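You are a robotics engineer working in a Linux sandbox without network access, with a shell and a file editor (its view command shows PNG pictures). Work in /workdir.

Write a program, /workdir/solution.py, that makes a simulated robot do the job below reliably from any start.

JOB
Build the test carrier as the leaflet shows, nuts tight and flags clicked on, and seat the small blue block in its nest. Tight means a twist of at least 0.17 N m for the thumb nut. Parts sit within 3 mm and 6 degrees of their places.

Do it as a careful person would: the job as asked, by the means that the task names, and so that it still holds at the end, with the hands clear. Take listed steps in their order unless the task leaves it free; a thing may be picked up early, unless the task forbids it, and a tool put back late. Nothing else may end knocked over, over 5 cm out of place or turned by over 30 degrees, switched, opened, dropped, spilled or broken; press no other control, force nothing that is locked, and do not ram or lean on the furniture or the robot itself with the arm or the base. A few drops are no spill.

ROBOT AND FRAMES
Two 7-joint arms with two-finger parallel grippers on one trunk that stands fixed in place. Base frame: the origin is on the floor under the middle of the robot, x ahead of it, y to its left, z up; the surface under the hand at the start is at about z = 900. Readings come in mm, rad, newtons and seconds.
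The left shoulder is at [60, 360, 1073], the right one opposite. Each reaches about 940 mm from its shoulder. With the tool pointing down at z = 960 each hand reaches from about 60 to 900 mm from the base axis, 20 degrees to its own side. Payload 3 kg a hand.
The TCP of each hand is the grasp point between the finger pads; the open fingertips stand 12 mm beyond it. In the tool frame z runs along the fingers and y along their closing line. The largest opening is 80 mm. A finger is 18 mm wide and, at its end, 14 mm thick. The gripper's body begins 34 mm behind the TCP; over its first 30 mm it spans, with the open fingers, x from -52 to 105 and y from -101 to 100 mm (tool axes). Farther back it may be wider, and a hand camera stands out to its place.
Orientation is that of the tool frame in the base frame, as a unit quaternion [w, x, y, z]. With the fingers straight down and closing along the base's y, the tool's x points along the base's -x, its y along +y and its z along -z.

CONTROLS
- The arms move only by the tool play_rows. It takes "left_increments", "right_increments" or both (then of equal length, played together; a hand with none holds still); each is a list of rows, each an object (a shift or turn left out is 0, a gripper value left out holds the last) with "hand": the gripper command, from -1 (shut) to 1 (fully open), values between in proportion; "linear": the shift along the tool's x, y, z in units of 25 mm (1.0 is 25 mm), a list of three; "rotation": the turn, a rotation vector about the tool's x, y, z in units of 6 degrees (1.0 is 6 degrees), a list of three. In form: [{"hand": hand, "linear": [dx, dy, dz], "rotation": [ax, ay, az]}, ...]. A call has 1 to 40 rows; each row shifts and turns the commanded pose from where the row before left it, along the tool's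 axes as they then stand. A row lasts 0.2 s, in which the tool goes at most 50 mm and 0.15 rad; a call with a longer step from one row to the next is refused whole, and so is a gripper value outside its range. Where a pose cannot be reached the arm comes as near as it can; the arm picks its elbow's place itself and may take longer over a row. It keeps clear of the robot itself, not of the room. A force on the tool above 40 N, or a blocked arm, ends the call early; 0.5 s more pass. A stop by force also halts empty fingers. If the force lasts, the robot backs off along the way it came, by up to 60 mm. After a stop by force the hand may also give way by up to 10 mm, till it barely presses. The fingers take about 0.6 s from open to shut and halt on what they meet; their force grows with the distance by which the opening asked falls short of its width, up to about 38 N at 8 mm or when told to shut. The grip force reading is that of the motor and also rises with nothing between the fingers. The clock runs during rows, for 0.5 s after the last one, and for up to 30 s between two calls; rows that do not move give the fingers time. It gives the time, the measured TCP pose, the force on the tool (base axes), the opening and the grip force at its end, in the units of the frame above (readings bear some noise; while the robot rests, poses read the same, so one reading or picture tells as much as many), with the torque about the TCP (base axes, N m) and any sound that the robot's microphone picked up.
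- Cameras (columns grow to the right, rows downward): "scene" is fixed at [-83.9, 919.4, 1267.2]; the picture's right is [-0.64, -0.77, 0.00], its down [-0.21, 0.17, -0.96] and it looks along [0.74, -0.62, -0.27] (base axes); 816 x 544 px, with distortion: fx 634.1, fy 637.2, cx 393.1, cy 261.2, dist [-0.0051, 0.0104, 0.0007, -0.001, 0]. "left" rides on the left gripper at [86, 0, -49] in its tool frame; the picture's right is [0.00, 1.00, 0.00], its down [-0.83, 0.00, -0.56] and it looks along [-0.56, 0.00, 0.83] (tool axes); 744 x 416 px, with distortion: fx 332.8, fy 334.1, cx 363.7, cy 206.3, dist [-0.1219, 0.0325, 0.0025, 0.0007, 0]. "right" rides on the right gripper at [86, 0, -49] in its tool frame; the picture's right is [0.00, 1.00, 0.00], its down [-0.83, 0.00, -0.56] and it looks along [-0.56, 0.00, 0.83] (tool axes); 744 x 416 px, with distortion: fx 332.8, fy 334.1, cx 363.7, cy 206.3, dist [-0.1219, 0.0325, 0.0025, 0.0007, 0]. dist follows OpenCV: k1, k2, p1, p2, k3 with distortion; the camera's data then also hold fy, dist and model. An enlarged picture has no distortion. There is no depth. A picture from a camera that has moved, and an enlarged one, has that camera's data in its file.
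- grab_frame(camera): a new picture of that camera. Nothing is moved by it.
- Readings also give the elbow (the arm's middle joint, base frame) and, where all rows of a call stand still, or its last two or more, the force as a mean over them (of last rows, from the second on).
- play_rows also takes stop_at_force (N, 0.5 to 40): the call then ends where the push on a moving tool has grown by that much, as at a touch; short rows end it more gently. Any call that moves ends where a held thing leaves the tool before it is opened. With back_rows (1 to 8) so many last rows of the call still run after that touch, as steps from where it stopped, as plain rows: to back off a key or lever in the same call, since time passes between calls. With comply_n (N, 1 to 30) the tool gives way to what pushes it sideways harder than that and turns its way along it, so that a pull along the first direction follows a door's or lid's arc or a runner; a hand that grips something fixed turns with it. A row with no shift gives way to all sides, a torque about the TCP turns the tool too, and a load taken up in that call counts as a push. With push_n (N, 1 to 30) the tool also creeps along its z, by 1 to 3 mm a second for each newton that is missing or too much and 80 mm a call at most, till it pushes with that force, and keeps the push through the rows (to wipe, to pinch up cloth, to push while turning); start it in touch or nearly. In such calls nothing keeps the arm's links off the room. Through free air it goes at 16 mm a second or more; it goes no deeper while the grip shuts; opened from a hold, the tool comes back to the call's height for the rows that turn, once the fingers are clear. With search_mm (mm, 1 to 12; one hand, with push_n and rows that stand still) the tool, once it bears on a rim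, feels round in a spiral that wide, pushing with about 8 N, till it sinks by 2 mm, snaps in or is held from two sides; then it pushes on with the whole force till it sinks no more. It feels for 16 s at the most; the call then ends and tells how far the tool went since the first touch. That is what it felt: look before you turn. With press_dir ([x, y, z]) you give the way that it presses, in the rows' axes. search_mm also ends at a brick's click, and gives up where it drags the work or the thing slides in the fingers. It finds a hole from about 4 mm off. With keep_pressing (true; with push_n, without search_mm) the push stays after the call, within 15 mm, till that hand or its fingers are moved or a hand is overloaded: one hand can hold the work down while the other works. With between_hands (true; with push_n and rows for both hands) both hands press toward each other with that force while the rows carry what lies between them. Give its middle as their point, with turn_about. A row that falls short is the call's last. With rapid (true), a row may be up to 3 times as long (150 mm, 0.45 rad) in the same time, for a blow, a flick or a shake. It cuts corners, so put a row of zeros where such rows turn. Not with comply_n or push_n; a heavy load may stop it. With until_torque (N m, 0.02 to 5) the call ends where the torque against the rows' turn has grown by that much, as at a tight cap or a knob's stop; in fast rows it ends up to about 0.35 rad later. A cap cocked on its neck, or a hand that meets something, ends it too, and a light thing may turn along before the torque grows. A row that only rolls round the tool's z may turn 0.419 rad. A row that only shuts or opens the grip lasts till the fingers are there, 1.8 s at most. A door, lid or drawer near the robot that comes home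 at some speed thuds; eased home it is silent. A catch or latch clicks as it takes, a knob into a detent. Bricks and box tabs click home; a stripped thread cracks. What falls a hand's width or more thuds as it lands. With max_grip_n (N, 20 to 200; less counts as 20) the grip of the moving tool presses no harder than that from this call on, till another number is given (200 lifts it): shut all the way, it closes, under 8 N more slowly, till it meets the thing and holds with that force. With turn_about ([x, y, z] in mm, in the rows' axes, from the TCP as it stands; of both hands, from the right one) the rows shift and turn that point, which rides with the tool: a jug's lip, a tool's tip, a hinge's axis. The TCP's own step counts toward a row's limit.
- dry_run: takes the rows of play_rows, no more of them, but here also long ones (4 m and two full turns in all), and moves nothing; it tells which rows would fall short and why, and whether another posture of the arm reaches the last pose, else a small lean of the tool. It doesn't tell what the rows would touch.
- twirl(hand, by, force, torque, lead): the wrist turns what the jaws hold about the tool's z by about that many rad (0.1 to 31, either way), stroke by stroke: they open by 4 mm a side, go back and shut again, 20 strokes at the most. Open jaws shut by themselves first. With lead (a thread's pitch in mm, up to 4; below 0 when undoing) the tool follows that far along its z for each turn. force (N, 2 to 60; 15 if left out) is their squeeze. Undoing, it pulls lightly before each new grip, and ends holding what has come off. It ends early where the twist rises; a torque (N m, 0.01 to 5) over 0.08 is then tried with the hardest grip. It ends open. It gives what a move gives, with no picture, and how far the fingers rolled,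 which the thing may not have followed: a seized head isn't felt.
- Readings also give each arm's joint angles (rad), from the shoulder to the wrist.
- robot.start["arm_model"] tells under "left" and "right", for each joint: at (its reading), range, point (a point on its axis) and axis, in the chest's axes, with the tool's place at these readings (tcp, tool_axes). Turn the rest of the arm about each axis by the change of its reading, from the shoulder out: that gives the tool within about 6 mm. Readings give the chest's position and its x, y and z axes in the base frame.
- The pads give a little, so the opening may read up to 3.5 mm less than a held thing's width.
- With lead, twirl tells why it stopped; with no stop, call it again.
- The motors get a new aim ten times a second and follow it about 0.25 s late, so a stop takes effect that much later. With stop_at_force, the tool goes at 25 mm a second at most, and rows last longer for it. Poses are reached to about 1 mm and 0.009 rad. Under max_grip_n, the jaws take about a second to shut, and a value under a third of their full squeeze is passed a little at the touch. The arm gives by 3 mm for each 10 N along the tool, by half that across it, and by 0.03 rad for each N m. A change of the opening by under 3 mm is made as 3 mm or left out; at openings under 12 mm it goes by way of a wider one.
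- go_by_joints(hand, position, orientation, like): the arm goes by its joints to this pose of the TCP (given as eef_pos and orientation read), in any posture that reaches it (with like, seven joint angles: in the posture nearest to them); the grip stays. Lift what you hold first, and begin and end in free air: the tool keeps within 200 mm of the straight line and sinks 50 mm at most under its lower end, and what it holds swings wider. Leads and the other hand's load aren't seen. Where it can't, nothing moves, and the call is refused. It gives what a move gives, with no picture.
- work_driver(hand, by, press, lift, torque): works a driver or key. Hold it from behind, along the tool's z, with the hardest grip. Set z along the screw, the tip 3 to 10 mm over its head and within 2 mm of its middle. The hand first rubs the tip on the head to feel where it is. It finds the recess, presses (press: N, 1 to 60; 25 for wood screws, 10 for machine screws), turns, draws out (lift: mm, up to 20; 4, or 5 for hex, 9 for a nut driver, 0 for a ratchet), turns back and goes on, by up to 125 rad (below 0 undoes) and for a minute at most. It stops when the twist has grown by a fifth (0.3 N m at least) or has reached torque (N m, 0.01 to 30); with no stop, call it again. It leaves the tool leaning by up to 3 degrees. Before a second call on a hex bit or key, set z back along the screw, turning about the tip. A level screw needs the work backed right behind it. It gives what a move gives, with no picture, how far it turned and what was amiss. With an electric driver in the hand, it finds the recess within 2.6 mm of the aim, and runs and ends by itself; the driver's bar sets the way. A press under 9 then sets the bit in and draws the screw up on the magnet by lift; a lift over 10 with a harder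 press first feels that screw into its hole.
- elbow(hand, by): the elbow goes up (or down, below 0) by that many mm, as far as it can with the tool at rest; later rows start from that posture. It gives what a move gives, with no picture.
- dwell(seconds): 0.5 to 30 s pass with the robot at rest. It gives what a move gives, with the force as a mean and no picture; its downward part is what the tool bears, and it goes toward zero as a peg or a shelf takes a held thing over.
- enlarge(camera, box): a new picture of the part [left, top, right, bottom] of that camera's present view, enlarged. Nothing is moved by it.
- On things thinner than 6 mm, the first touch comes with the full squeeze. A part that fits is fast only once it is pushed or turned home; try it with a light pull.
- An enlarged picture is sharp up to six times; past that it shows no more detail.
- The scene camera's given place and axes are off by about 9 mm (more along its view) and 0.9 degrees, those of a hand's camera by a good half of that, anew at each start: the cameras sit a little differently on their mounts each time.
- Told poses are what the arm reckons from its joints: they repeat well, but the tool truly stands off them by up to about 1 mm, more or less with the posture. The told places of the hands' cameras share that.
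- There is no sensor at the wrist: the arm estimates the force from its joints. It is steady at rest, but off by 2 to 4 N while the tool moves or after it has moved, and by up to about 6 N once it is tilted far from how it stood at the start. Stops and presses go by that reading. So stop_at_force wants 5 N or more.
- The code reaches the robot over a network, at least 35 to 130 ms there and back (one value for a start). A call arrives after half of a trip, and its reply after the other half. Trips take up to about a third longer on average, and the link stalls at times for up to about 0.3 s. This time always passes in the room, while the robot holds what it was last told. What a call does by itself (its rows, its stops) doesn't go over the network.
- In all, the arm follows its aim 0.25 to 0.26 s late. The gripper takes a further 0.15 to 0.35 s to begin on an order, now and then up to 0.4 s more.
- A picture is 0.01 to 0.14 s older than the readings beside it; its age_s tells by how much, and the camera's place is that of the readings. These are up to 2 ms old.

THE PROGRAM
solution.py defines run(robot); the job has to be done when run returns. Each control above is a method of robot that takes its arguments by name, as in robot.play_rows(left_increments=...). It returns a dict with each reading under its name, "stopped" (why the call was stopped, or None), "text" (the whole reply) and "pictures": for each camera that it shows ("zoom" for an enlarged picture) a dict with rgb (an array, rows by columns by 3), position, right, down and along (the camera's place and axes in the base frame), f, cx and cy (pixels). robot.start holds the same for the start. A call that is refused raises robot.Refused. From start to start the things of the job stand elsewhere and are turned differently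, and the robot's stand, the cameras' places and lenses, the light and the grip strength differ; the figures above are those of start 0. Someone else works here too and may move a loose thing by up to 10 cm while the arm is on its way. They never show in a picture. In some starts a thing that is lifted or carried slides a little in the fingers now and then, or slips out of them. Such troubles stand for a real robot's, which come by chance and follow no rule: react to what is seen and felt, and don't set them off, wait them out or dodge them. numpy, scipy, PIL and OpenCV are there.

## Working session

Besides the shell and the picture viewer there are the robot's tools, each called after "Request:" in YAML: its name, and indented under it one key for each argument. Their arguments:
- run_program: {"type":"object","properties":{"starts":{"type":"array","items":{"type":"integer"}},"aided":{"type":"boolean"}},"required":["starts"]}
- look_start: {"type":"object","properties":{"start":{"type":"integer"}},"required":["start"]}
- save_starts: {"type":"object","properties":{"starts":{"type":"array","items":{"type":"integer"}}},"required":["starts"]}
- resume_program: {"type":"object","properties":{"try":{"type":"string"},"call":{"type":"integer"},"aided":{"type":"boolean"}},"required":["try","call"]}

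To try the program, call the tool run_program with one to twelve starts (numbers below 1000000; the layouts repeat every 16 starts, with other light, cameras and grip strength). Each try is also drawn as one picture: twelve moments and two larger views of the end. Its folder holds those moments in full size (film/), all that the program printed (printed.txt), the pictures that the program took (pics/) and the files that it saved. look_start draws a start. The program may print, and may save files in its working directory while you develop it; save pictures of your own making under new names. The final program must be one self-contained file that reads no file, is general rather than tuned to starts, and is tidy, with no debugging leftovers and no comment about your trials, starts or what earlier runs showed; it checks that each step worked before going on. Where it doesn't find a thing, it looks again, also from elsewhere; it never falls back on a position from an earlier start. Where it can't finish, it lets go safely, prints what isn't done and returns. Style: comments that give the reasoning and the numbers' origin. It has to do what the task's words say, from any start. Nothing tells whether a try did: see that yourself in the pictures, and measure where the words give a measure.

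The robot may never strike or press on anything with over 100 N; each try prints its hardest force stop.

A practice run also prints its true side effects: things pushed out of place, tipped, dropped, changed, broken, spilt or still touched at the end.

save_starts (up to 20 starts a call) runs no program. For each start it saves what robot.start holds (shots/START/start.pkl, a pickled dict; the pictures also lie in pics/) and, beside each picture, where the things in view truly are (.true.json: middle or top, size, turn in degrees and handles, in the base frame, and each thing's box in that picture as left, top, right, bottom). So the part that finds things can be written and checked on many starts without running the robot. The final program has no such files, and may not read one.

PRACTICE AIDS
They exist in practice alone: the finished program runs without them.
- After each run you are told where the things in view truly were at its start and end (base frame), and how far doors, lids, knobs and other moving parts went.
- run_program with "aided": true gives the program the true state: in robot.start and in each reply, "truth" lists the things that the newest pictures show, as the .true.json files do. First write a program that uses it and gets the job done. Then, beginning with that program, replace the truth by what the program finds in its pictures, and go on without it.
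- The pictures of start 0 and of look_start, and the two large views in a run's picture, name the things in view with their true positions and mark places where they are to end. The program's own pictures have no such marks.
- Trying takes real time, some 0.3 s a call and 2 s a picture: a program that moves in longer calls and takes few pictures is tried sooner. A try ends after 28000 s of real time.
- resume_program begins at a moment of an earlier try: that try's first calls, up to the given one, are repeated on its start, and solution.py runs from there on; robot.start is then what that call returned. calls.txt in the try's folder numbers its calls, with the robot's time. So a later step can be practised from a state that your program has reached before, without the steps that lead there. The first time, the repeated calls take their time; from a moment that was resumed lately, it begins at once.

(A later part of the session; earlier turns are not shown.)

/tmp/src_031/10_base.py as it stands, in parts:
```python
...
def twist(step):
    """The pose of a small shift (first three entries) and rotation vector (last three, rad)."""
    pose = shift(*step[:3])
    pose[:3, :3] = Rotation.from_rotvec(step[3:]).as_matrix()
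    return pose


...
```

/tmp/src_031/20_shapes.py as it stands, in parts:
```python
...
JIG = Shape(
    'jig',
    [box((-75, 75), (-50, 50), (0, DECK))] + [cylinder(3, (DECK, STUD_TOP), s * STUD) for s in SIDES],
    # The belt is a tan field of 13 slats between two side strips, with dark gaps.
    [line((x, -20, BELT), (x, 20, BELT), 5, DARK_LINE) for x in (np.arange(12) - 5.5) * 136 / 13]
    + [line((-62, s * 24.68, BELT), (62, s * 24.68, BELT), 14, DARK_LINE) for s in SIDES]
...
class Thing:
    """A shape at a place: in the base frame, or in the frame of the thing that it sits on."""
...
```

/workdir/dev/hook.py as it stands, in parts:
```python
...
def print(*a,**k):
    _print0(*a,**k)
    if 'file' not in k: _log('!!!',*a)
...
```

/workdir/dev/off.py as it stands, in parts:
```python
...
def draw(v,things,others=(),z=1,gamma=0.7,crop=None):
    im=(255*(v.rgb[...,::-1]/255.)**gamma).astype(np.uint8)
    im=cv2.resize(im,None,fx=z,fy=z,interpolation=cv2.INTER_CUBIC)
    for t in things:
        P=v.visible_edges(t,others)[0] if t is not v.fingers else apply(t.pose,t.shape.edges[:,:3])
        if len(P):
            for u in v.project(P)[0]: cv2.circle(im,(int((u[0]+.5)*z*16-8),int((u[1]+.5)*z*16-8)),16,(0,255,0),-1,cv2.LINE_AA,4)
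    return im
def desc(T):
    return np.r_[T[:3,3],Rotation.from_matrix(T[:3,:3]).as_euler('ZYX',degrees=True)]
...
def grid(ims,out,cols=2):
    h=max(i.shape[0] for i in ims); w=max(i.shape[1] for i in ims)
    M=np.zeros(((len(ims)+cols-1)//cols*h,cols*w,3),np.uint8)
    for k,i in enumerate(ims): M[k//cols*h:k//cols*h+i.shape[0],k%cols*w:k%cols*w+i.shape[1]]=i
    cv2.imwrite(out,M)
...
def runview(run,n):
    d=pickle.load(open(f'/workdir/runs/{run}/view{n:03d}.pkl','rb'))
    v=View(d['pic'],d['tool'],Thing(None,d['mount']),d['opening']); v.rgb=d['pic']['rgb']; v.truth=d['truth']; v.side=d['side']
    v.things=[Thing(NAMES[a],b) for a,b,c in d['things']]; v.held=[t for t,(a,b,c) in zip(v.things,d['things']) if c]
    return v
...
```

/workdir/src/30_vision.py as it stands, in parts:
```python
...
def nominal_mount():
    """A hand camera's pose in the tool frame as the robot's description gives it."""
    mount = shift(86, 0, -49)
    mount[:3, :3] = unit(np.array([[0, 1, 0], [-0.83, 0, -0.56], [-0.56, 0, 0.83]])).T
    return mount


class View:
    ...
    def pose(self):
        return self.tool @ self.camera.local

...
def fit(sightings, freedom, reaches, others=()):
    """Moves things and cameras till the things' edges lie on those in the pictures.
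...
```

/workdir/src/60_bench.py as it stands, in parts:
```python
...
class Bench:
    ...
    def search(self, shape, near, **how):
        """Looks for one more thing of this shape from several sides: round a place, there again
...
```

View /tmp/a.png

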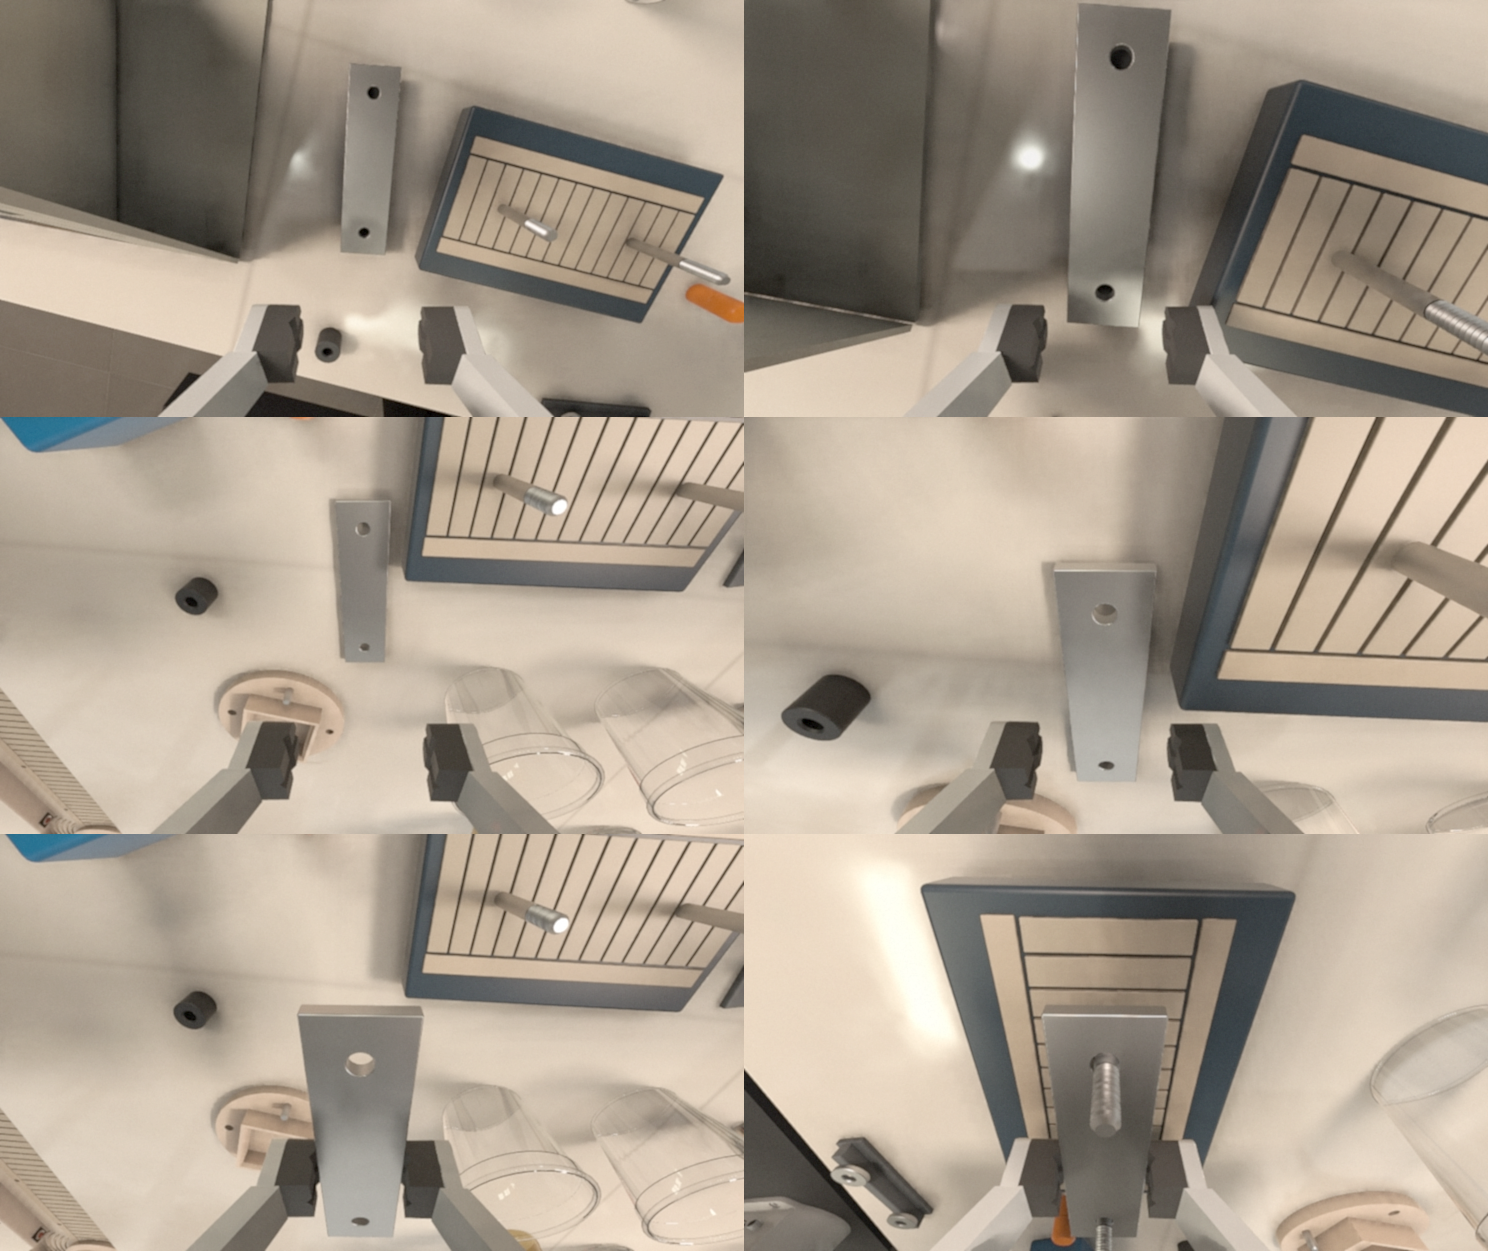

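```bash
cd /workdir; grep -E "^> (place|tighten|click)|fit v[0-9]+ [0-9.]+ jig|!!!" runs/031_start1030/log.txt | cut -c1-75 | awk '/^>/{printf "%s %s %s\n",$2,$3,$4;next}{print}' | sed -n 1,40p | paste - - - | cut -c1-200; grep -c "> search" runs/031_*/log.txt; grep -h "cal " runs/031_*/log.txt | awk '{print $2}' | paste - - - - - - 
```

```text
place bracket [183	     fit v17 1.00 jig [593.4  77.  900.1  74.8  -0.   -0. ] ERR [-0.6  1.  	     fit v20 1.00 jig [592.8  77.2 899.8  74.7  -0.   -0. ] ERR [-0.2  1.2 
!!! Setback: the spacer has moved.	place spacer [421	     fit v29 0.91 jig [593.5  76.5 899.9  74.6  -0.   -0. ] ERR [0.5 0.5 0.
     fit v30 0.96 jig [593.7  76.5 899.9  74.5  -0.   -0. ] ERR [0.7 0.5 0.	place spacer [503	     fit v34 0.99 jig [593.5  75.8 900.   74.6  -0.   -0. ] ERR [ 0.5 -0.2 
     fit v35 0.99 jig [593.7  76.1 900.2  74.5  -0.   -0. ] ERR [0.7 0.1 0.	place puck [590	     fit v39 0.97 jig [594.1  76.4 900.1  74.6  -0.   -0. ] ERR [1.1 0.4 0.
     fit v40 0.96 jig [593.2  76.5 899.8  74.6  -0.   -0. ] ERR [0.2 0.5 0.	     fit v43 0.92 jig [593.6  76.4 899.9  74.6  -0.   -0. ] ERR [0.6 0.4 0.	     fit v44 0.98 jig [593.7  76.3 899.9  74.6  
     fit v45 1.00 jig [593.2  76.3 900.   74.9  -0.   -0. ] ERR [0.2 0.3 0.	     fit v46 0.91 jig [593.5  76.1 900.   74.5  -0.   -0. ] ERR [0.5 0.1 0.	place washer [748
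     fit v50 0.87 jig [592.6  77.2 899.6  74.7  -0.   -0. ] ERR [-0.4  1.2 	     fit v51 0.86 jig [592.8  77.6 899.7  74.8  -0.   -0. ] ERR [-0.2  1.6 	     fit v52 0.87 jig [593.   77.2 899.7  74.9  
     fit v53 0.86 jig [593.2  77.4 899.7  74.9  -0.   -0. ] ERR [0.2 1.4 0.	     fit v54 0.91 jig [592.5  77.1 899.6  74.5  -0.   -0. ] ERR [-0.5  1.1 	place washer [805
     fit v58 0.80 jig [592.9  76.7 899.5  74.8  -0.   -0. ] ERR [-0.1  0.7 	     fit v59 0.84 jig [592.7  76.6 899.6  75.   -0.   -0. ] ERR [-0.3  0.6 	place thumb nut
     fit v63 0.80 jig [593.4  76.  899.9  74.8  -0.   -0. ] ERR [ 0.4 -0.  	     fit v64 0.84 jig [593.4  75.9 900.2  74.9  -0.   -0. ] ERR [ 0.4 -0.1 	tighten thumb nut
     fit v65 0.87 jig [594.   76.2 899.7  74.9  -0.   -0. ] ERR [1.  0.2 0.	     fit v66 0.80 jig [593.6  76.5 900.   74.6  -0.   -0. ] ERR [0.6 0.5 0.	place thumb nut
     fit v70 0.88 jig [593.8  76.3 899.8  74.6  -0.   -0. ] ERR [0.8 0.3 0.	     fit v71 0.86 jig [593.7  76.1 899.7  74.7  -0.   -0. ] ERR [0.7 0.1 0.	tighten thumb nut
     fit v72 0.81 jig [593.9  76.1 900.   74.6  -0.   -0. ] ERR [0.9 0.1 0.	     fit v73 0.88 jig [591.8  74.4 899.9  73.1  -0.   -0. ] ERR [-0.2 -0.6 	place flag [1603
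     fit v77 0.94 jig [591.6  74.6 899.9  73.   -0.   -0. ] ERR [-0.4 -0.4 		
runs/031_start1020/log.txt:0
runs/031_start1023/log.txt:3
runs/031_start1024/log.txt:0
runs/031_start1026/log.txt:1
runs/031_start1027/log.txt:0
runs/031_start1028/log.txt:3
runs/031_start1030/log.txt:1
runs/031_start1031/log.txt:8
runs/031_start1032/log.txt:1
runs/031_start1035/log.txt:0
runs/031_start1036/log.txt:1
runs/031_start1039/log.txt:0
0.99	0.99	1.00	1.00	1.00	0.97
1.00	0.90	1.00	0.99	1.00	1.00
1.00	0.90	0.98	0.97	1.00	1.00
1.00	0.99	1.00	1.00	1.00	1.00
1.00	1.00	1.00	1.00	1.00	1.00
1.00	1.00	0.98	1.00	1.00	1.00
1.00	1.00	1.00	1.00	1.00	1.00
1.00	0.85	0.94	0.70	1.00	1.00
1.00	0.99	1.00	0.99	1.00	1.00
0.99	0.99	1.00	1.00	1.00	0.97
1.00	1.00	0.99	0.98	1.00	1.00
1.00	0.99	1.00	0.99	1.00	1.00
```

```bash
cd /workdir; for r in 1032 1023 1024; do grep -h "cal " runs/031_start$r/log.txt | cut -c1-200; echo; done; export OMP_NUM_THREADS=1; cat > /tmp/b8.py <<'E'
exec(open('/workdir/dev/off.py').read())
run='031_start1032'
L=runview(run,14); R=runview(run,11)
ims=[]
d=open(f'/workdir/runs/{run}/log.txt').read()
import re
c=[l for l in d.split('\n') if 'cal ' in l][-1]
x=np.array([float(q) for q in re.search(r"'right', array\(\[([^\]]*)\]",c).group(1).split(',')])
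mount=nominal_mount()@twist(np.r_[x[:3],np.radians(x[3:])])
jig=[t for t in L.things if t.shape is JIG][0]
for n in (4,5,6,7,8,9,10):
    v=runview(run,n); v.camera.local=mount
    j=Thing(JIG,jig.pose.copy())
    ims.append(draw(v,[j,v.fingers]))
    m=fit([(v,j)],{j:(3,3,.6,0,0,2)},(4,3,2,1)); print(n,v.side,'%.2f'%m,desc(j.pose)[:4],fit([(v,v.fingers)],{j:(1,1,1,0,0,0)},(1,)))
grid(ims,'/tmp/a.png',2)
E
python3 /tmp/b8.py
```

```text
    cal 1.00 [619.  201.6 900.3  96.3] ('left', array([ 2.64,  0.78, -3.54, -0.8 ,  0.03, -0.12])) ('right', array([0., 0., 0., 0., 0., 0.]))
    cal 0.99 [618.9 201.4 900.1  96.3] ('right', array([ 1.29, -1.29, -0.8 , -0.47, -0.13,  0.39])) ('left', array([ 2.7 ,  0.83, -3.56, -0.77, -0.  , -0.13]))
    cal 1.00 [618.3 201.1 899.9  96.2] ('right', array([ 1.65, -1.28, -0.75, -0.46, -0.31,  0.41])) ('left', array([ 2.7 ,  0.83, -3.56, -0.77, -0.  , -0.13]))
    cal 0.99 [618.3 201.1 899.9  96.3] ('right', array([ 1.24, -1.24, -0.81, -0.43, -0.16,  0.33])) ('left', array([ 2.7 ,  0.83, -3.56, -0.77, -0.  , -0.13]))
    cal 1.00 [618.5 201.4 900.1  96.3] ('left', array([ 2.74,  0.82, -3.46, -0.79, -0.02, -0.07])) ('right', array([ 1.24, -1.24, -0.81, -0.43, -0.16,  0.33]))
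    cal 1.00 [618.6 201.4 900.1  96.3] ('left', array([ 2.67,  0.92, -3.54, -0.73,  0.  , -0.12])) ('right', array([ 1.24, -1.24, -0.81, -0.43, -0.16,  0.33]))

    cal 1.00 [624.7  32.4 900.1  80.5] ('left', array([ 0.57, -1.17, -3.41, -0.45,  0.32,  0.06])) ('right', array([0., 0., 0., 0., 0., 0.]))
    cal 0.90 [625.1  32.2 900.5  80.5] ('right', array([-2.33, -0.01, -3.36,  0.12,  0.39, -0.22])) ('left', array([ 0.62, -1.32, -3.33, -0.54,  0.28,  0.05]))
    cal 1.00 [623.6  31.7 899.8  80.5] ('right', array([-1.03, -2.09, -2.39, -1.12, -0.15,  0.05])) ('left', array([ 0.62, -1.32, -3.33, -0.54,  0.28,  0.05]))
    cal 0.99 [623.6  31.7 899.9  80.4] ('right', array([-0.92, -2.15, -2.38, -1.15, -0.19,  0.09])) ('left', array([ 0.62, -1.32, -3.33, -0.54,  0.28,  0.05]))
    cal 1.00 [623.2  31.6 900.2  80.5] ('left', array([ 0.66, -0.84, -3.56, -0.25,  0.31,  0.11])) ('right', array([-0.92, -2.15, -2.38, -1.15, -0.19,  0.09]))
    cal 1.00 [623.2  31.7 900.2  80.4] ('left', array([ 0.95, -0.83, -3.6 , -0.23,  0.18,  0.12])) ('right', array([-0.92, -2.15, -2.38, -1.15, -0.19,  0.09]))

    cal 1.00 [683.7 220.  900.8 104.2] ('left', array([ 2.85, -0.94, -2.76, -0.26,  0.18, -0.26])) ('right', array([0., 0., 0., 0., 0., 0.]))
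    cal 0.90 [684.8 221.  901.5 104.2] ('right', array([-0.06, -2.67, -0.91, -0.47, -0.34,  0.14])) ('left', array([ 2.51, -1.29, -2.58, -0.47,  0.36, -0.28]))
    cal 0.98 [683.6 220.1 900.  103.9] ('right', array([-1.27, -2.21, -1.05, -0.21,  0.23, -0.07])) ('left', array([ 2.51, -1.29, -2.58, -0.47,  0.36, -0.28]))
    cal 0.97 [683.6 220.1 899.9 104.1] ('right', array([-1.71, -2.14, -1.11, -0.17,  0.37, -0.21])) ('left', array([ 2.51, -1.29, -2.58, -0.47,  0.36, -0.28]))
    cal 1.00 [684.1 220.3 900.4 104.3] ('left', array([ 2.65, -0.94, -2.8 , -0.26,  0.29, -0.31])) ('right', array([-1.71, -2.14, -1.11, -0.17,  0.37, -0.21]))
    cal 1.00 [684.  220.3 900.5 104.2] ('left', array([ 2.83, -0.97, -2.77, -0.27,  0.22, -0.26])) ('right', array([-1.71, -2.14, -1.11, -0.17,  0.37, -0.21]))

4 right 1.00 [617.94 200.58 900.23  96.24] 1.0
5 right 1.00 [617.74 200.91 900.4   96.22] 1.0
6 right 1.00 [618.55 201.02 899.9   96.27] 1.0
7 right 1.00 [619.27 200.31 899.88  96.52] 1.0
8 right 1.00 [618.39 201.03 899.91  96.35] 1.0
9 right 1.00 [618.32 201.47 899.93  96.28] 1.0
10 right 1.00 [618.15 201.11 899.94  96.39] 1.0
```

View /tmp/a.png

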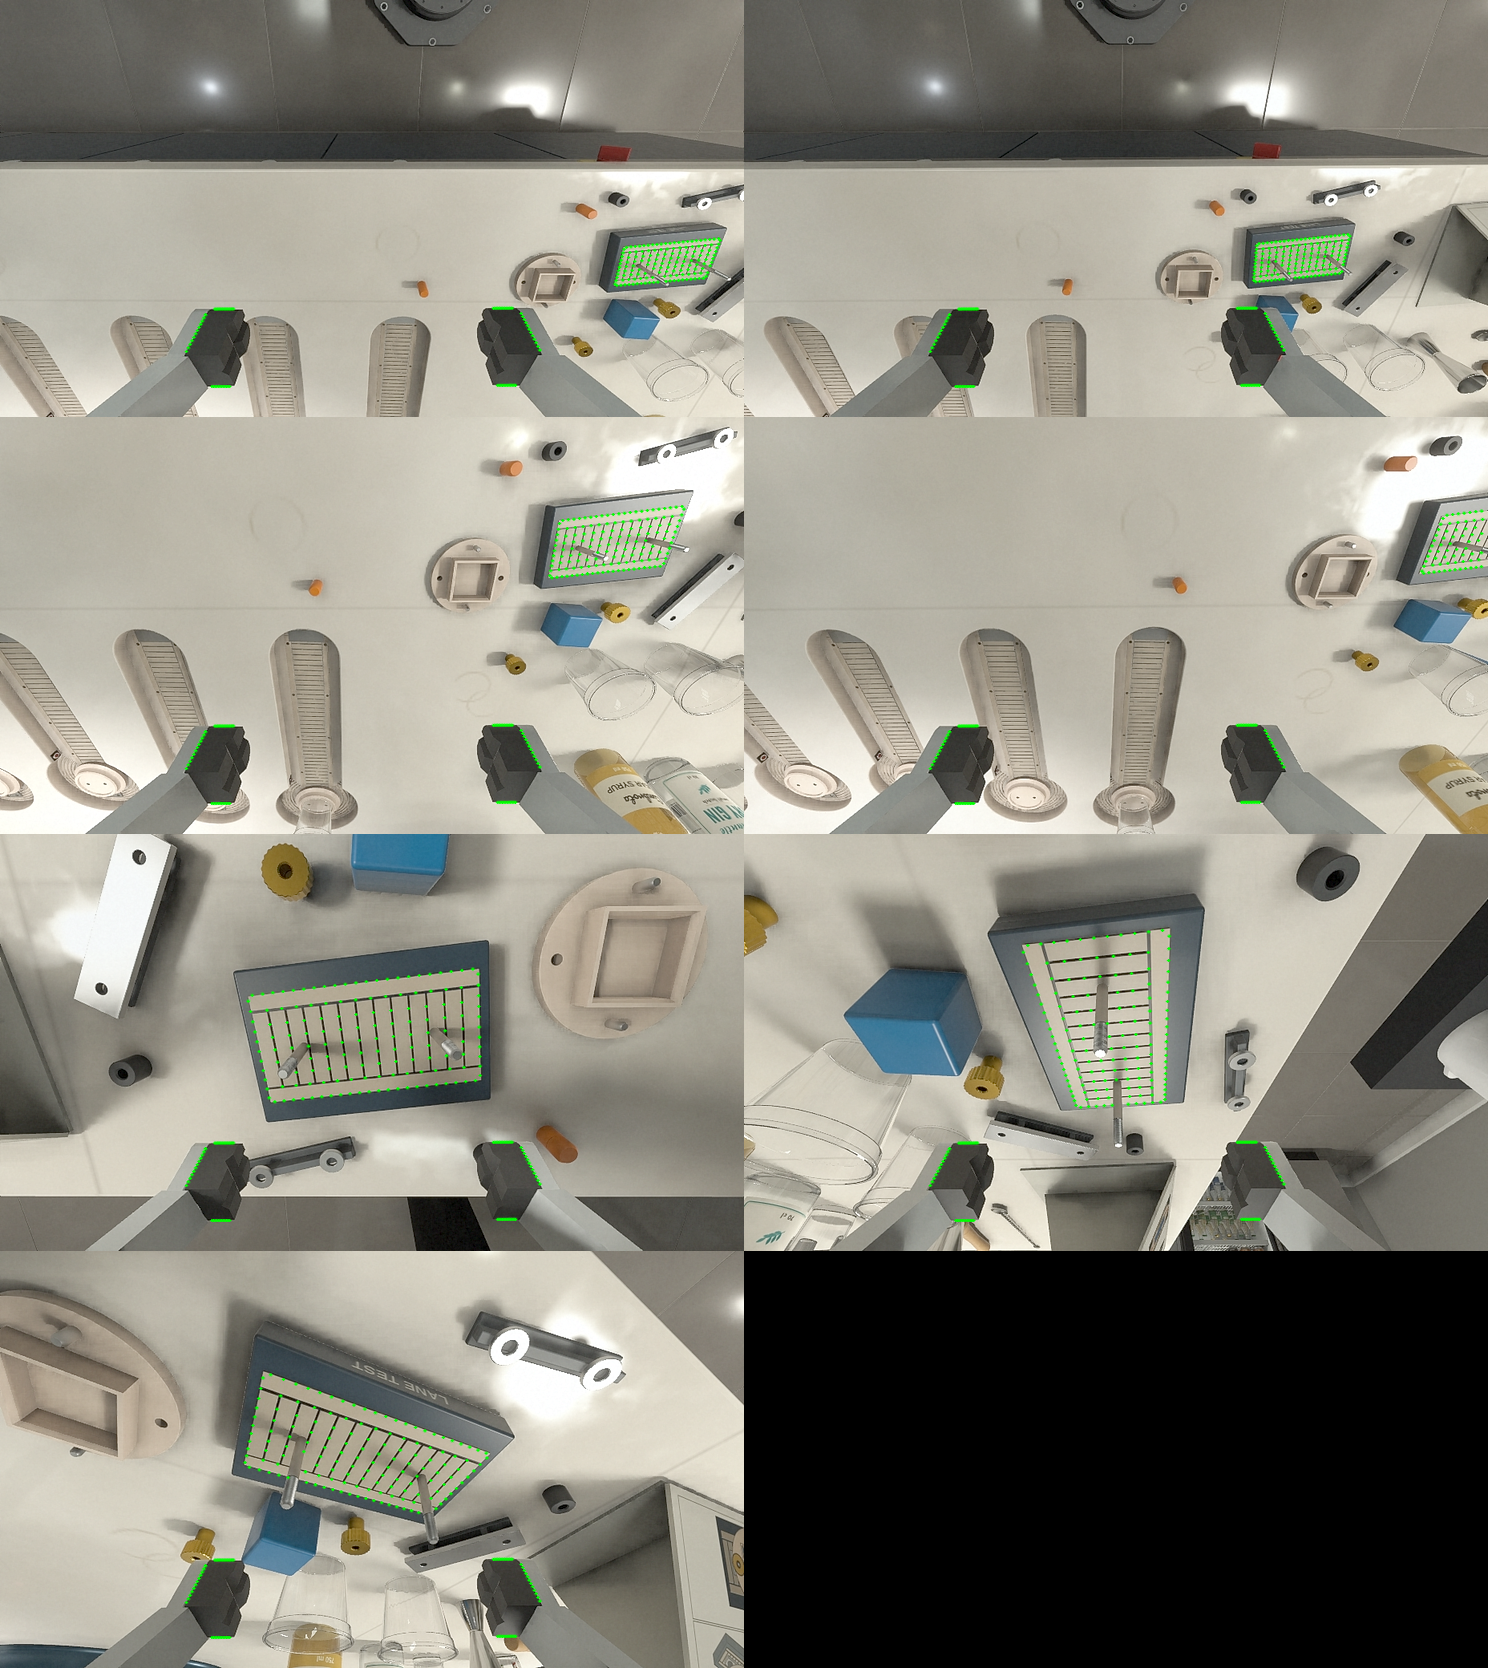

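```bash
cd /workdir; ls; wc -l src/*; grep "cal " runs/031_start1031/log.txt | head -30
```

```text
__pycache__
build.sh
dev
lay.py
pics
runs
shots
solution.py
src
start0
   148 src/10_base.py
   266 src/20_shapes.py
   329 src/30_vision.py
   247 src/40_arm.py
   354 src/50_plan.py
   277 src/60_bench.py
   446 src/70_job.py
  2067 total
    cal 1.00 [610.5 163.2 899.9 170.3] ('left', array([ 3.12, -4.53,  1.14, -0.54, -0.38, -0.28])) ('right', array([0., 0., 0., 0., 0., 0.]))
    cal 0.85 [610.  162.6 899.7 170.4] ('right', array([ 2.85, -1.49, 15.29, -0.17,  0.17,  0.16])) ('left', array([ 3.25, -4.37,  1.05, -0.43, -0.47, -0.3 ]))
    cal 0.94 [610.4 164.  897.3 171.5] ('right', array([-1.63,  0.76, 13.92,  1.57,  2.41, -0.7 ])) ('left', array([ 3.25, -4.37,  1.05, -0.43, -0.47, -0.3 ]))
    cal 0.70 [610.4 164.1 897.1 171.5] ('right', array([-1.74,  0.82, 14.02,  1.61,  2.42, -0.77])) ('left', array([ 3.25, -4.37,  1.05, -0.43, -0.47, -0.3 ]))
    cal 1.00 [610.6 163.4 899.7 170.3] ('left', array([ 2.98, -4.61,  1.31, -0.6 , -0.32, -0.33])) ('right', array([-1.74,  0.82, 14.02,  1.61,  2.42, -0.77]))
    cal 1.00 [610.6 163.4 899.8 170.3] ('left', array([ 3.05, -4.49,  1.21, -0.54, -0.33, -0.28])) ('right', array([-1.74,  0.82, 14.02,  1.61,  2.42, -0.77]))
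```

```bash
cd /workdir; cat src/10_base* src/20_shapes* 
```

```text
"""Builds the leaflet's test carrier on the belt jig and seats the blue block in its nest.

Every thing on the counter is known by its shape alone. The hand cameras survey the counter,
and the shapes are found and fitted in their pictures. For each part the program then plans a
grasp that keeps the hand clear, looks again from close by, lifts the part, measures how it sits
in the fingers and where it has to go, lowers it by feel and checks the result in a new picture.

Lengths are in mm and angles in degrees, unless noted. A pose is a 4 x 4 matrix.
"""
import contextlib
import functools
import itertools
from typing import NamedTuple

import cv2
import numpy as np
from scipy.ndimage import binary_erosion, gaussian_filter1d, maximum_filter
from scipy.spatial import KDTree
from scipy.spatial.transform import Rotation

COUNTER = 900.0   # height of the work surface


class Trouble(Exception):
    """A step has not worked; the text says what was seen or felt."""


class Slip(Trouble):
    """A part has left the fingers."""


class Gone(Trouble):
    """A thing has been looked for everywhere in vain."""


# ------------------------------------------------------------------------------------ geometry

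def shift(x=0.0, y=0.0, z=0.0):
    pose = np.eye(4)
    pose[:3, 3] = x, y, z
    return pose


def turn(axis, angle):
    i, j = {'x': (1, 2), 'y': (2, 0), 'z': (0, 1)}[axis]
    pose = np.eye(4)
    pose[i, i] = pose[j, j] = np.cos(np.radians(angle))
    pose[j, i] = np.sin(np.radians(angle))
    pose[i, j] = -pose[j, i]
    return pose


def twist(step):
    """The pose of a small shift (first three entries) and rotation vector (last three, rad)."""
    pose = shift(*step[:3])
    pose[:3, :3] = Rotation.from_rotvec(step[3:]).as_matrix()
    return pose


def inverse(pose):
    back = np.eye(4)
    back[:3, :3] = pose[:3, :3].T
    back[:3, 3] = -pose[:3, 3] @ pose[:3, :3]
    return back


def apply(pose, points):
    return np.asarray(points, float) @ pose[:3, :3].T + pose[:3, 3]


def unit(vectors):
    return vectors / np.maximum(np.linalg.norm(vectors, axis=-1, keepdims=True), 1e-9)


def heading(vector):
    return np.degrees(np.arctan2(vector[1], vector[0]))


def wrap(angle, period=360):
    return (angle + period / 2) % period - period / 2


def raised(pose, height):
    return shift(z=height) @ pose


def apart(a, b):
    """Distance between two poses as seen from above."""
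    return np.linalg.norm(a[:2, 3] - b[:2, 3])


class Solid:
    """A box or a cylinder (about its z), given by the pose of its middle and its half sizes."""

    def __init__(self, pose, half, is_round=False):
        self.pose, self.half, self.is_round = pose, np.array(half, float), is_round
        self.back = inverse(pose)
        reach = np.abs(pose[:3, :3]) @ self.half[:, None]
        self.bounds = pose[:3, 3:] - reach, pose[:3, 3:] + reach

    def distance(self, points):
        """Distance of each point from the surface, negative inside."""
        local = np.abs(apply(self.back, points))
        if self.is_round:
            local = np.stack([np.hypot(local[:, 0], local[:, 1]), local[:, 2]], 1) - self.half[1:]
        else:
            local = local - self.half
        return np.linalg.norm(np.maximum(local, 0), axis=1) + np.minimum(local.max(1), 0)

    def lowest(self, pose):
        """Height of the lowest corner when the solid's owner is at this pose."""
        row = (pose @ self.pose)[2]
        return row[3] - np.abs(row[:3]) @ self.half

    def hides(self, points, eye, grow):
        """Which points the solid, grown by so much all round, hides from the eye."""
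        start, half = apply(self.back, points), self.half + grow
        ray = apply(self.back, eye) - start + 1e-9
        low, high = (-half - start) / ray, (half - start) / ray
        enter, leave = np.minimum(low, high).max(1), np.maximum(low, high).min(1)
        if self.is_round:
            square = (ray[:, :2] ** 2).sum(1)
            middle = -(ray[:, :2] * start[:, :2]).sum(1) / square
            chord = middle ** 2 - ((start[:, :2] ** 2).sum(1) - half[0] ** 2) / square
            chord = np.sqrt(np.maximum(chord, 0))
            enter, leave = np.maximum(enter, middle - chord), np.minimum(leave, middle + chord)
        return np.maximum(enter, 0) < np.minimum(leave, 1)

    def surface(self, step):
        """Points all over the surface, about a step apart."""
        ticks = [np.linspace(-h, h, int(np.ceil(2 * h / step)) + 1) for h in self.half]
        grid = np.stack(np.meshgrid(*ticks), -1).reshape(-1, 3)
        grid = grid[(np.abs(grid) >= self.half - 1e-6).any(1)]
        if self.is_round:
            grid[:, :2] = unit(grid[:, :2]) * np.abs(grid[:, :2]).max(1, keepdims=True)
        return apply(self.pose, grid)


def box(x, y, z, frame=np.eye(4)):
    """A box between the given pairs of limits."""
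    limits = np.array([x, y, z], float)
    return Solid(frame @ shift(*limits.mean(1)), np.ptp(limits, axis=1) / 2)


def cylinder(radius, z, x=0.0, y=0.0):
    return Solid(shift(x, y, np.mean(z)), (radius, radius, np.ptp(z) / 2), True)


# -------------------------------------------------------------------------------------- shapes
# Sizes were measured in close-up pictures of the parts. A shape's origin is the middle of its
# underside. An edge is a table with a row for each point: place, direction and kind.

STEP, DARK_LINE, FAR_SIDE = range(3)   # FAR_SIDE: a rounded rim, sharp only against what is behind
SIDES = (1, -1)


def line(start, end, count, kind=STEP):
    start, end = np.array(start, float), np.array(end, float)
    along = (np.arange(count)[:, None] + 0.5) / count
    return np.c_[start + along * (end - start), np.tile(unit(end - start), (count, 1)),
                 np.full(count, kind)]


def circle(radius, z, count, x=0.0, y=0.0, kind=STEP):
    angle = 2 * np.pi * (np.arange(count) + 0.5) / count
    cos, sin, one = np.cos(angle), np.sin(angle), np.ones(count)
    return np.c_[x + radius * cos, y + radius * sin, z * one, -sin, cos, 0 * one, kind * one]


def rectangle(half_x, half_y, z, step, x=0.0):
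    corners = [(x + sx * half_x, sy * half_y, z) for sx, sy in ((1, 1), (-1, 1), (-1, -1), (1, -1))]
    return np.vstack([line(a, b, max(3, round(np.linalg.norm(np.subtract(a, b)) / step)))
                      for a, b in zip(corners, corners[1:] + corners[:1])])


def carried(pose, edges):
    return np.c_[apply(pose, edges[:, :3]), edges[:, 3:6] @ pose[:3, :3].T, edges[:, 6]]


class Shape:
    """solids: what takes up room and hides things. edges: what shows in a picture.
    columns: upright cylinders (radius, z, x, y), whose outline depends on the eye.
    period: the turn about z that brings the shape back onto itself, 0 for a round one.
    tilts: how it can come to rest after a fall (axis, angle), but for ways that look upright."""

    def __init__(self, name, solids, edges, columns=(), period=0, paint=None, tilts=(), clear=False, step=3):
        self.name, self.solids, self.edges, self.columns = name, solids, np.vstack(edges), columns
        self.period, self.paint, self.tilts, self.clear = period, paint, tilts, clear
        self.points = np.vstack([s.surface(step) for s in solids])
        self.radius = np.linalg.norm(self.points[:, :2], axis=1).max()
        self.height = self.points[:, 2].max()
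        self.is_flat = self.height < 6

    def stances(self, levels):
        """The poses in which the shape can rest at these heights, with its middle over the origin."""
        poses = [turn(*tilt) @ shift(z=-self.height / 2) for tilt in (('y', 0), *self.tilts)]
        return [raised(pose, level - min(solid.lowest(pose) for solid in self.solids))
                for level in levels for pose in poses]

    def hides(self, points, eye, grow):
        hidden = np.zeros(len(points), bool)
        for solid in () if self.clear else self.solids:
            hidden |= solid.hides(points, eye, grow)
        return hidden

    def seen_from(self, eye):
        """The edge points that an eye at this place (in the shape's frame) can see."""
        edges = [self.edges]
        for radius, z, x, y in self.columns:
            towards = eye[:2] - (x, y)
            spread = np.arccos(min(1.0, radius / np.linalg.norm(towards)))
            for angle in np.arctan2(towards[1], towards[0]) + np.array([spread, -spread]):
                foot = x + radius * np.cos(angle), y + radius * np.sin(angle)
                edges.append(line((*foot, z[0]), (*foot, z[1]), 7))
        edges = np.vstack(edges)
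        facing = ((eye - edges[:, :3])[:, :2] * np.c_[edges[:, 4], -edges[:, 3]]).sum(1) > 0
        edges = edges[~(facing & (edges[:, 6] == FAR_SIDE))]
        # Edge points lie in the middle of their chamfers, a little inside the solids.
        ray = unit(eye - edges[:, :3])
        return edges[~self.hides(edges[:, :3] + 1.5 * ray, eye, -0.6)]


class RoundedCube(Shape):
    """A cube with rounded edges, of which only the outline shows sharply."""

    def __init__(self, name, size, rounding, paint):
        half = size / 2
        super().__init__(name, [box((-half, half), (-half, half), (0, size))], [np.zeros((0, 7))], (), 90, paint)
        self.rounding, self.core = rounding, half - rounding

    def seen_from(self, eye):
        edges = []
        for axis, a, b, side in itertools.product(range(3), SIDES, SIDES, SIDES):
            along, outward = np.roll([(1, 0, 0), (0, a, b)], axis, 1)
            middle = self.core * outward + (0, 0, self.height / 2)
            towards = (eye - middle) * (1 - along)
            sine = self.rounding / max(np.linalg.norm(towards), self.rounding)
            normal = sine * unit(towards) + side * np.sqrt(1 - sine ** 2) * np.cross(along, unit(towards))
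            if (normal * outward >= 0).all():   # the line of sight grazes this edge's quarter round
                edges.append(line(*[middle + self.rounding * normal + s * self.core * along for s in SIDES], 12))
        return np.vstack(edges)


STUD = 40.0        # the jig's studs and the puck's holes and pins lie this far off the middle
BELT = 23.0        # height of the pattern on the jig's belt
DECK = 24.0        # height of the belt's top, on which the carrier is built
STUD_TOP = 71.0
REST = 13.0        # bracket and washers wait on rests of this height

JIG = Shape(
    'jig',
    [box((-75, 75), (-50, 50), (0, DECK))] + [cylinder(3, (DECK, STUD_TOP), s * STUD) for s in SIDES],
    # The belt is a tan field of 13 slats between two side strips, with dark gaps.
    [line((x, -20, BELT), (x, 20, BELT), 5, DARK_LINE) for x in (np.arange(12) - 5.5) * 136 / 13]
    + [line((-62, s * 24.68, BELT), (62, s * 24.68, BELT), 14, DARK_LINE) for s in SIDES]
    + [rectangle(67.5, 34.36, BELT, 6)],
    period=180)

REST_BAR = Shape(   # a plate with two crossbars
    'bracket rest',
    [box((-50, 50), (-10, 10), (0, 3))] + [box((s * 23.3, s * 28.7), (-10, 10), (3, REST)) for s in SIDES],
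    [rectangle(50, 10, 3, 6)] + [rectangle(2.7, 10, REST, 4, s * 26) for s in SIDES], period=180)

RAIL = Shape(   # a plate with a ridge
    'washer rail', [box((-42.5, 42.5), (-8, 8), (0, 3)), box((-42.5, 42.5), (-2.7, 2.7), (3, REST))],
    [rectangle(42.5, 8, 3, 6), rectangle(42.5, 2.7, REST, 6)], period=180)

ON_RAIL = 27.0   # the washers wait this far from its middle, and are found together with it
LOADED_RAIL = Shape(
    'rail with the washers', RAIL.solids,
    [rectangle(42.5, 8, 3, 6)]
    + [circle(radius, REST + 2.8, count, s * ON_RAIL) for s in SIDES for radius, count in ((8.8, 24), (3.7, 10))],
    period=180)

BRACKET = Shape(
    'bracket', [box((-54, 54), (-14, 14), (0, 5))],
    [rectangle(53.8, 13.8, 4.8, 4)] + [circle(3.6, 5, 12, s * STUD) for s in SIDES]
    + [line((s * 53.8, -13, 0.2), (s * 53.8, 13, 0.2), 6) for s in SIDES],
    period=180, tilts=[('x', 30), ('x', -30)])   # leaning on its rest

SPACER = Shape(
    'spacer', [cylinder(9, (0, 16))],
    [circle(8.7, 15.7, 28), circle(8.7, 0.3, 28), circle(3.9, 15.7, 12)], [(9, (1, 15), 0, 0)],
    paint='black', tilts=[('y', 90)])

PUCK = Shape(
    'puck',
    [cylinder(50, (0, 8))] + [cylinder(3, (8, 20), 0, s * STUD) for s in SIDES]
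    + [box((-27.3, 27.3), (24, 27.3), (8, 24), turn('z', a)) for a in (0, 90, 180, 270)],
    [circle(49.8, 7.8, 56), rectangle(27.3, 27.3, 24, 4), rectangle(24.8, 24.8, 24, 4)]
    + [circle(3.6, 8, 12, s * STUD) for s in SIDES],
    [(3, (9, 19), 0, s * STUD) for s in SIDES], period=180)

WASHER = Shape(
    'washer', [cylinder(9, (0, 3))], [circle(8.8, 2.8, 32), circle(8.8, 0.2, 32), circle(3.7, 2.8, 16)],
    tilts=[('y', 45)])   # leaning on its rail

NUT = Shape(
    'thumb nut', [cylinder(7.5, (0, 14)), cylinder(12.3, (14, 27))],
    [circle(12, 26.8, 36), circle(12, 14.3, 36), circle(7.2, 0.3, 20), circle(3.8, 26.8, 12)],
    [(12.3, (15, 26), 0, 0), (7.5, (1, 13), 0, 0)], paint='brass',
    tilts=[('y', 71), ('y', 90), ('y', 180)])   # at 71 degrees it lies on its head and neck

FLAG = Shape(
    'flag', [cylinder(7.5, (0, 24.4)), cylinder(6.6, (24.4, 25.6))],
    [circle(6.7, 25.2, 28, kind=FAR_SIDE), circle(7.3, 0.2, 28), circle(3.3, 0, 16)], [(7.5, (1, 23), 0, 0)],
    paint='orange', tilts=[('y', 90), ('y', 180)])

BLOCK = RoundedCube('block', 44.5, 3, 'blue')

# The bar's things that stand higher than the hand's body does when it grasps a part.
CUP = Shape('cup', [cylinder(radius, (z, z + 25)) for radius, z in ((31, 0), (35.5, 25), (41, 50))],
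            [circle(40.5, 75, 60)], clear=True, step=4)
MEASURE = Shape('spirit measure', [cylinder(22, (0, 88))], [circle(21.5, 88, 40)])


def leaflet():
    """A board of 420 x 300 that leans back at 62 degrees on a flat foot and a prop, printed with a grid."""
    face = shift(y=-94) @ turn('x', 62)
    marks = [line((-200, v, 0), (200, v, 0), 40, DARK_LINE) for v in (8.5, 97.2, 185.5)]
    marks += [line((u, 100, 0), (u, 272, 0), 14, DARK_LINE) for u in (-201, -100.5, 0, 100.5, 201)]
    marks += [line((s * 210, 10, 0), (s * 210, 295, 0), 30) for s in SIDES]
    solids = [box((-210, 210), (0, 300), (-4, 0), face), box((-128, 128), (0, 90), (0, 150))]
    foot = [line((s * 210, -94, 2), (s * 210, 96, 2), 40) for s in SIDES]
    return Shape('leaflet', solids, [carried(face, np.vstack(marks))] + foot, step=6)


LEAFLET = leaflet()
# The bar's bottles stand in a row 370 mm behind the leaflet. The hands keep in front of them.
BOTTLES = Shape('bottles', [box((360, 440), (-400, 200), (0, 320))], [np.zeros((0, 7))], clear=True, step=20)
FINGERTIP = 12.0   # beyond the TCP


@functools.cache
def fingers(opening):
    """The fingers in the tool frame: a pad 18 wide and 14 thick, on a shank that flares outward."""
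    solids, edges = [], []
    for s in SIDES:
        face = s * opening / 2
        solids += [box((-8.7, 8.7), (face, face + s * 14), (-5, FINGERTIP)),
                   box((-10.5, 10.5), (face + s * 8, face + s * 21), (-15, -5)),
                   box((-10.5, 10.5), (face + s * 12, face + s * 27), (-34, -15))]
        # Three borders of the black pad: its rounded tip, its far corner and its seam with the shank.
        # They run so that the pad is on their left as the camera sees them.
        for start, end in (((7.83, 1.5, 11 - s / 10), (7.83, 8, 11 - s / 10)), ((-8.5, 7, -4.94), (-8.5, 1, -4.94)),
                           ((8.45, 9.4, 9), (8.45, 9.4, -4))):
            edges.append(line(*[(x, face + s * y, z) for x, y, z in (start, end)[::s]], 12))
    return Shape('fingers', solids, edges)


class Thing:
    """A shape at a place: in the base frame, or in the frame of the thing that it sits on."""

    def __init__(self, shape, pose, on=None):
        self.shape, self.local, self.on = shape, pose, on

    @property
    def pose(self):
        return self.local if self.on is None else self.on.pose @ self.local

    def put(self, pose, on=None):
        self.local, self.on = pose if on is None else inverse(on.pose) @ pose, on

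    def carriers(self):
        """The thing itself and all that it moves with."""
        return [self] + (self.on.carriers() if self.on else [])

    def points(self):
        return apply(self.pose, self.shape.points)

    def middle(self):
        return apply(self.pose, (0, 0, self.shape.height / 2))

    def is_upright(self):
        return self.pose[2, 2] > 0.97   # within 14 degrees

    def is_lying(self):
        return abs(self.pose[2, 2]) < 0.5

    def depths(self, other):
        """How deep each point of the thing's surface lies in another thing."""
        if apart(self.pose, other.pose) > self.shape.radius + other.shape.radius + self.shape.height:
            return np.array([-np.inf])
        points = apply(inverse(other.pose), self.points())
        return -np.min([solid.distance(points) for solid in other.shape.solids], 0)

    def overlaps(self, other):
        """Whether a good part of the thing would be inside the other one, or is that one again."""
        if self.shape is other.shape and np.linalg.norm((self.middle() - other.middle())[:2]) < 8:
            return True
        return np.mean(self.depths(other) > 1.5) > 0.05

    def can_rest(self, things):
        """Whether the thing could stay as it is among these things: it sticks in none of them and
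        it stands on one or on the counter. A washer can only stay tilted against its rail."""
        lowest = self.points()[:, 2].min()
        if lowest < COUNTER - 2.5 or any(map(self.overlaps, things)):
            return False
        is_on_counter = lowest < COUNTER + 2.5
        if self.shape is WASHER and not self.is_upright():
            return is_on_counter and any(self.depths(thing).max() > -2.5 for thing in things if thing.shape is RAIL)
        lowered = Thing(self.shape, raised(self.pose, -2.5))
        return is_on_counter or any(lowered.depths(thing).max() > 0 for thing in things)


def assembly(base, things):
    """One shape, in the base's frame, of the base and those of the things that sit on it."""
    solids, edges = [], []
    for thing in things:
        if base in thing.carriers():
            pose = inverse(base.pose) @ thing.pose
            solids += [Solid(pose @ solid.pose, solid.half, solid.is_round) for solid in thing.shape.solids]
            edges.append(carried(pose, thing.shape.edges))
    return Shape(base.shape.name, solids, edges, period=360)
```

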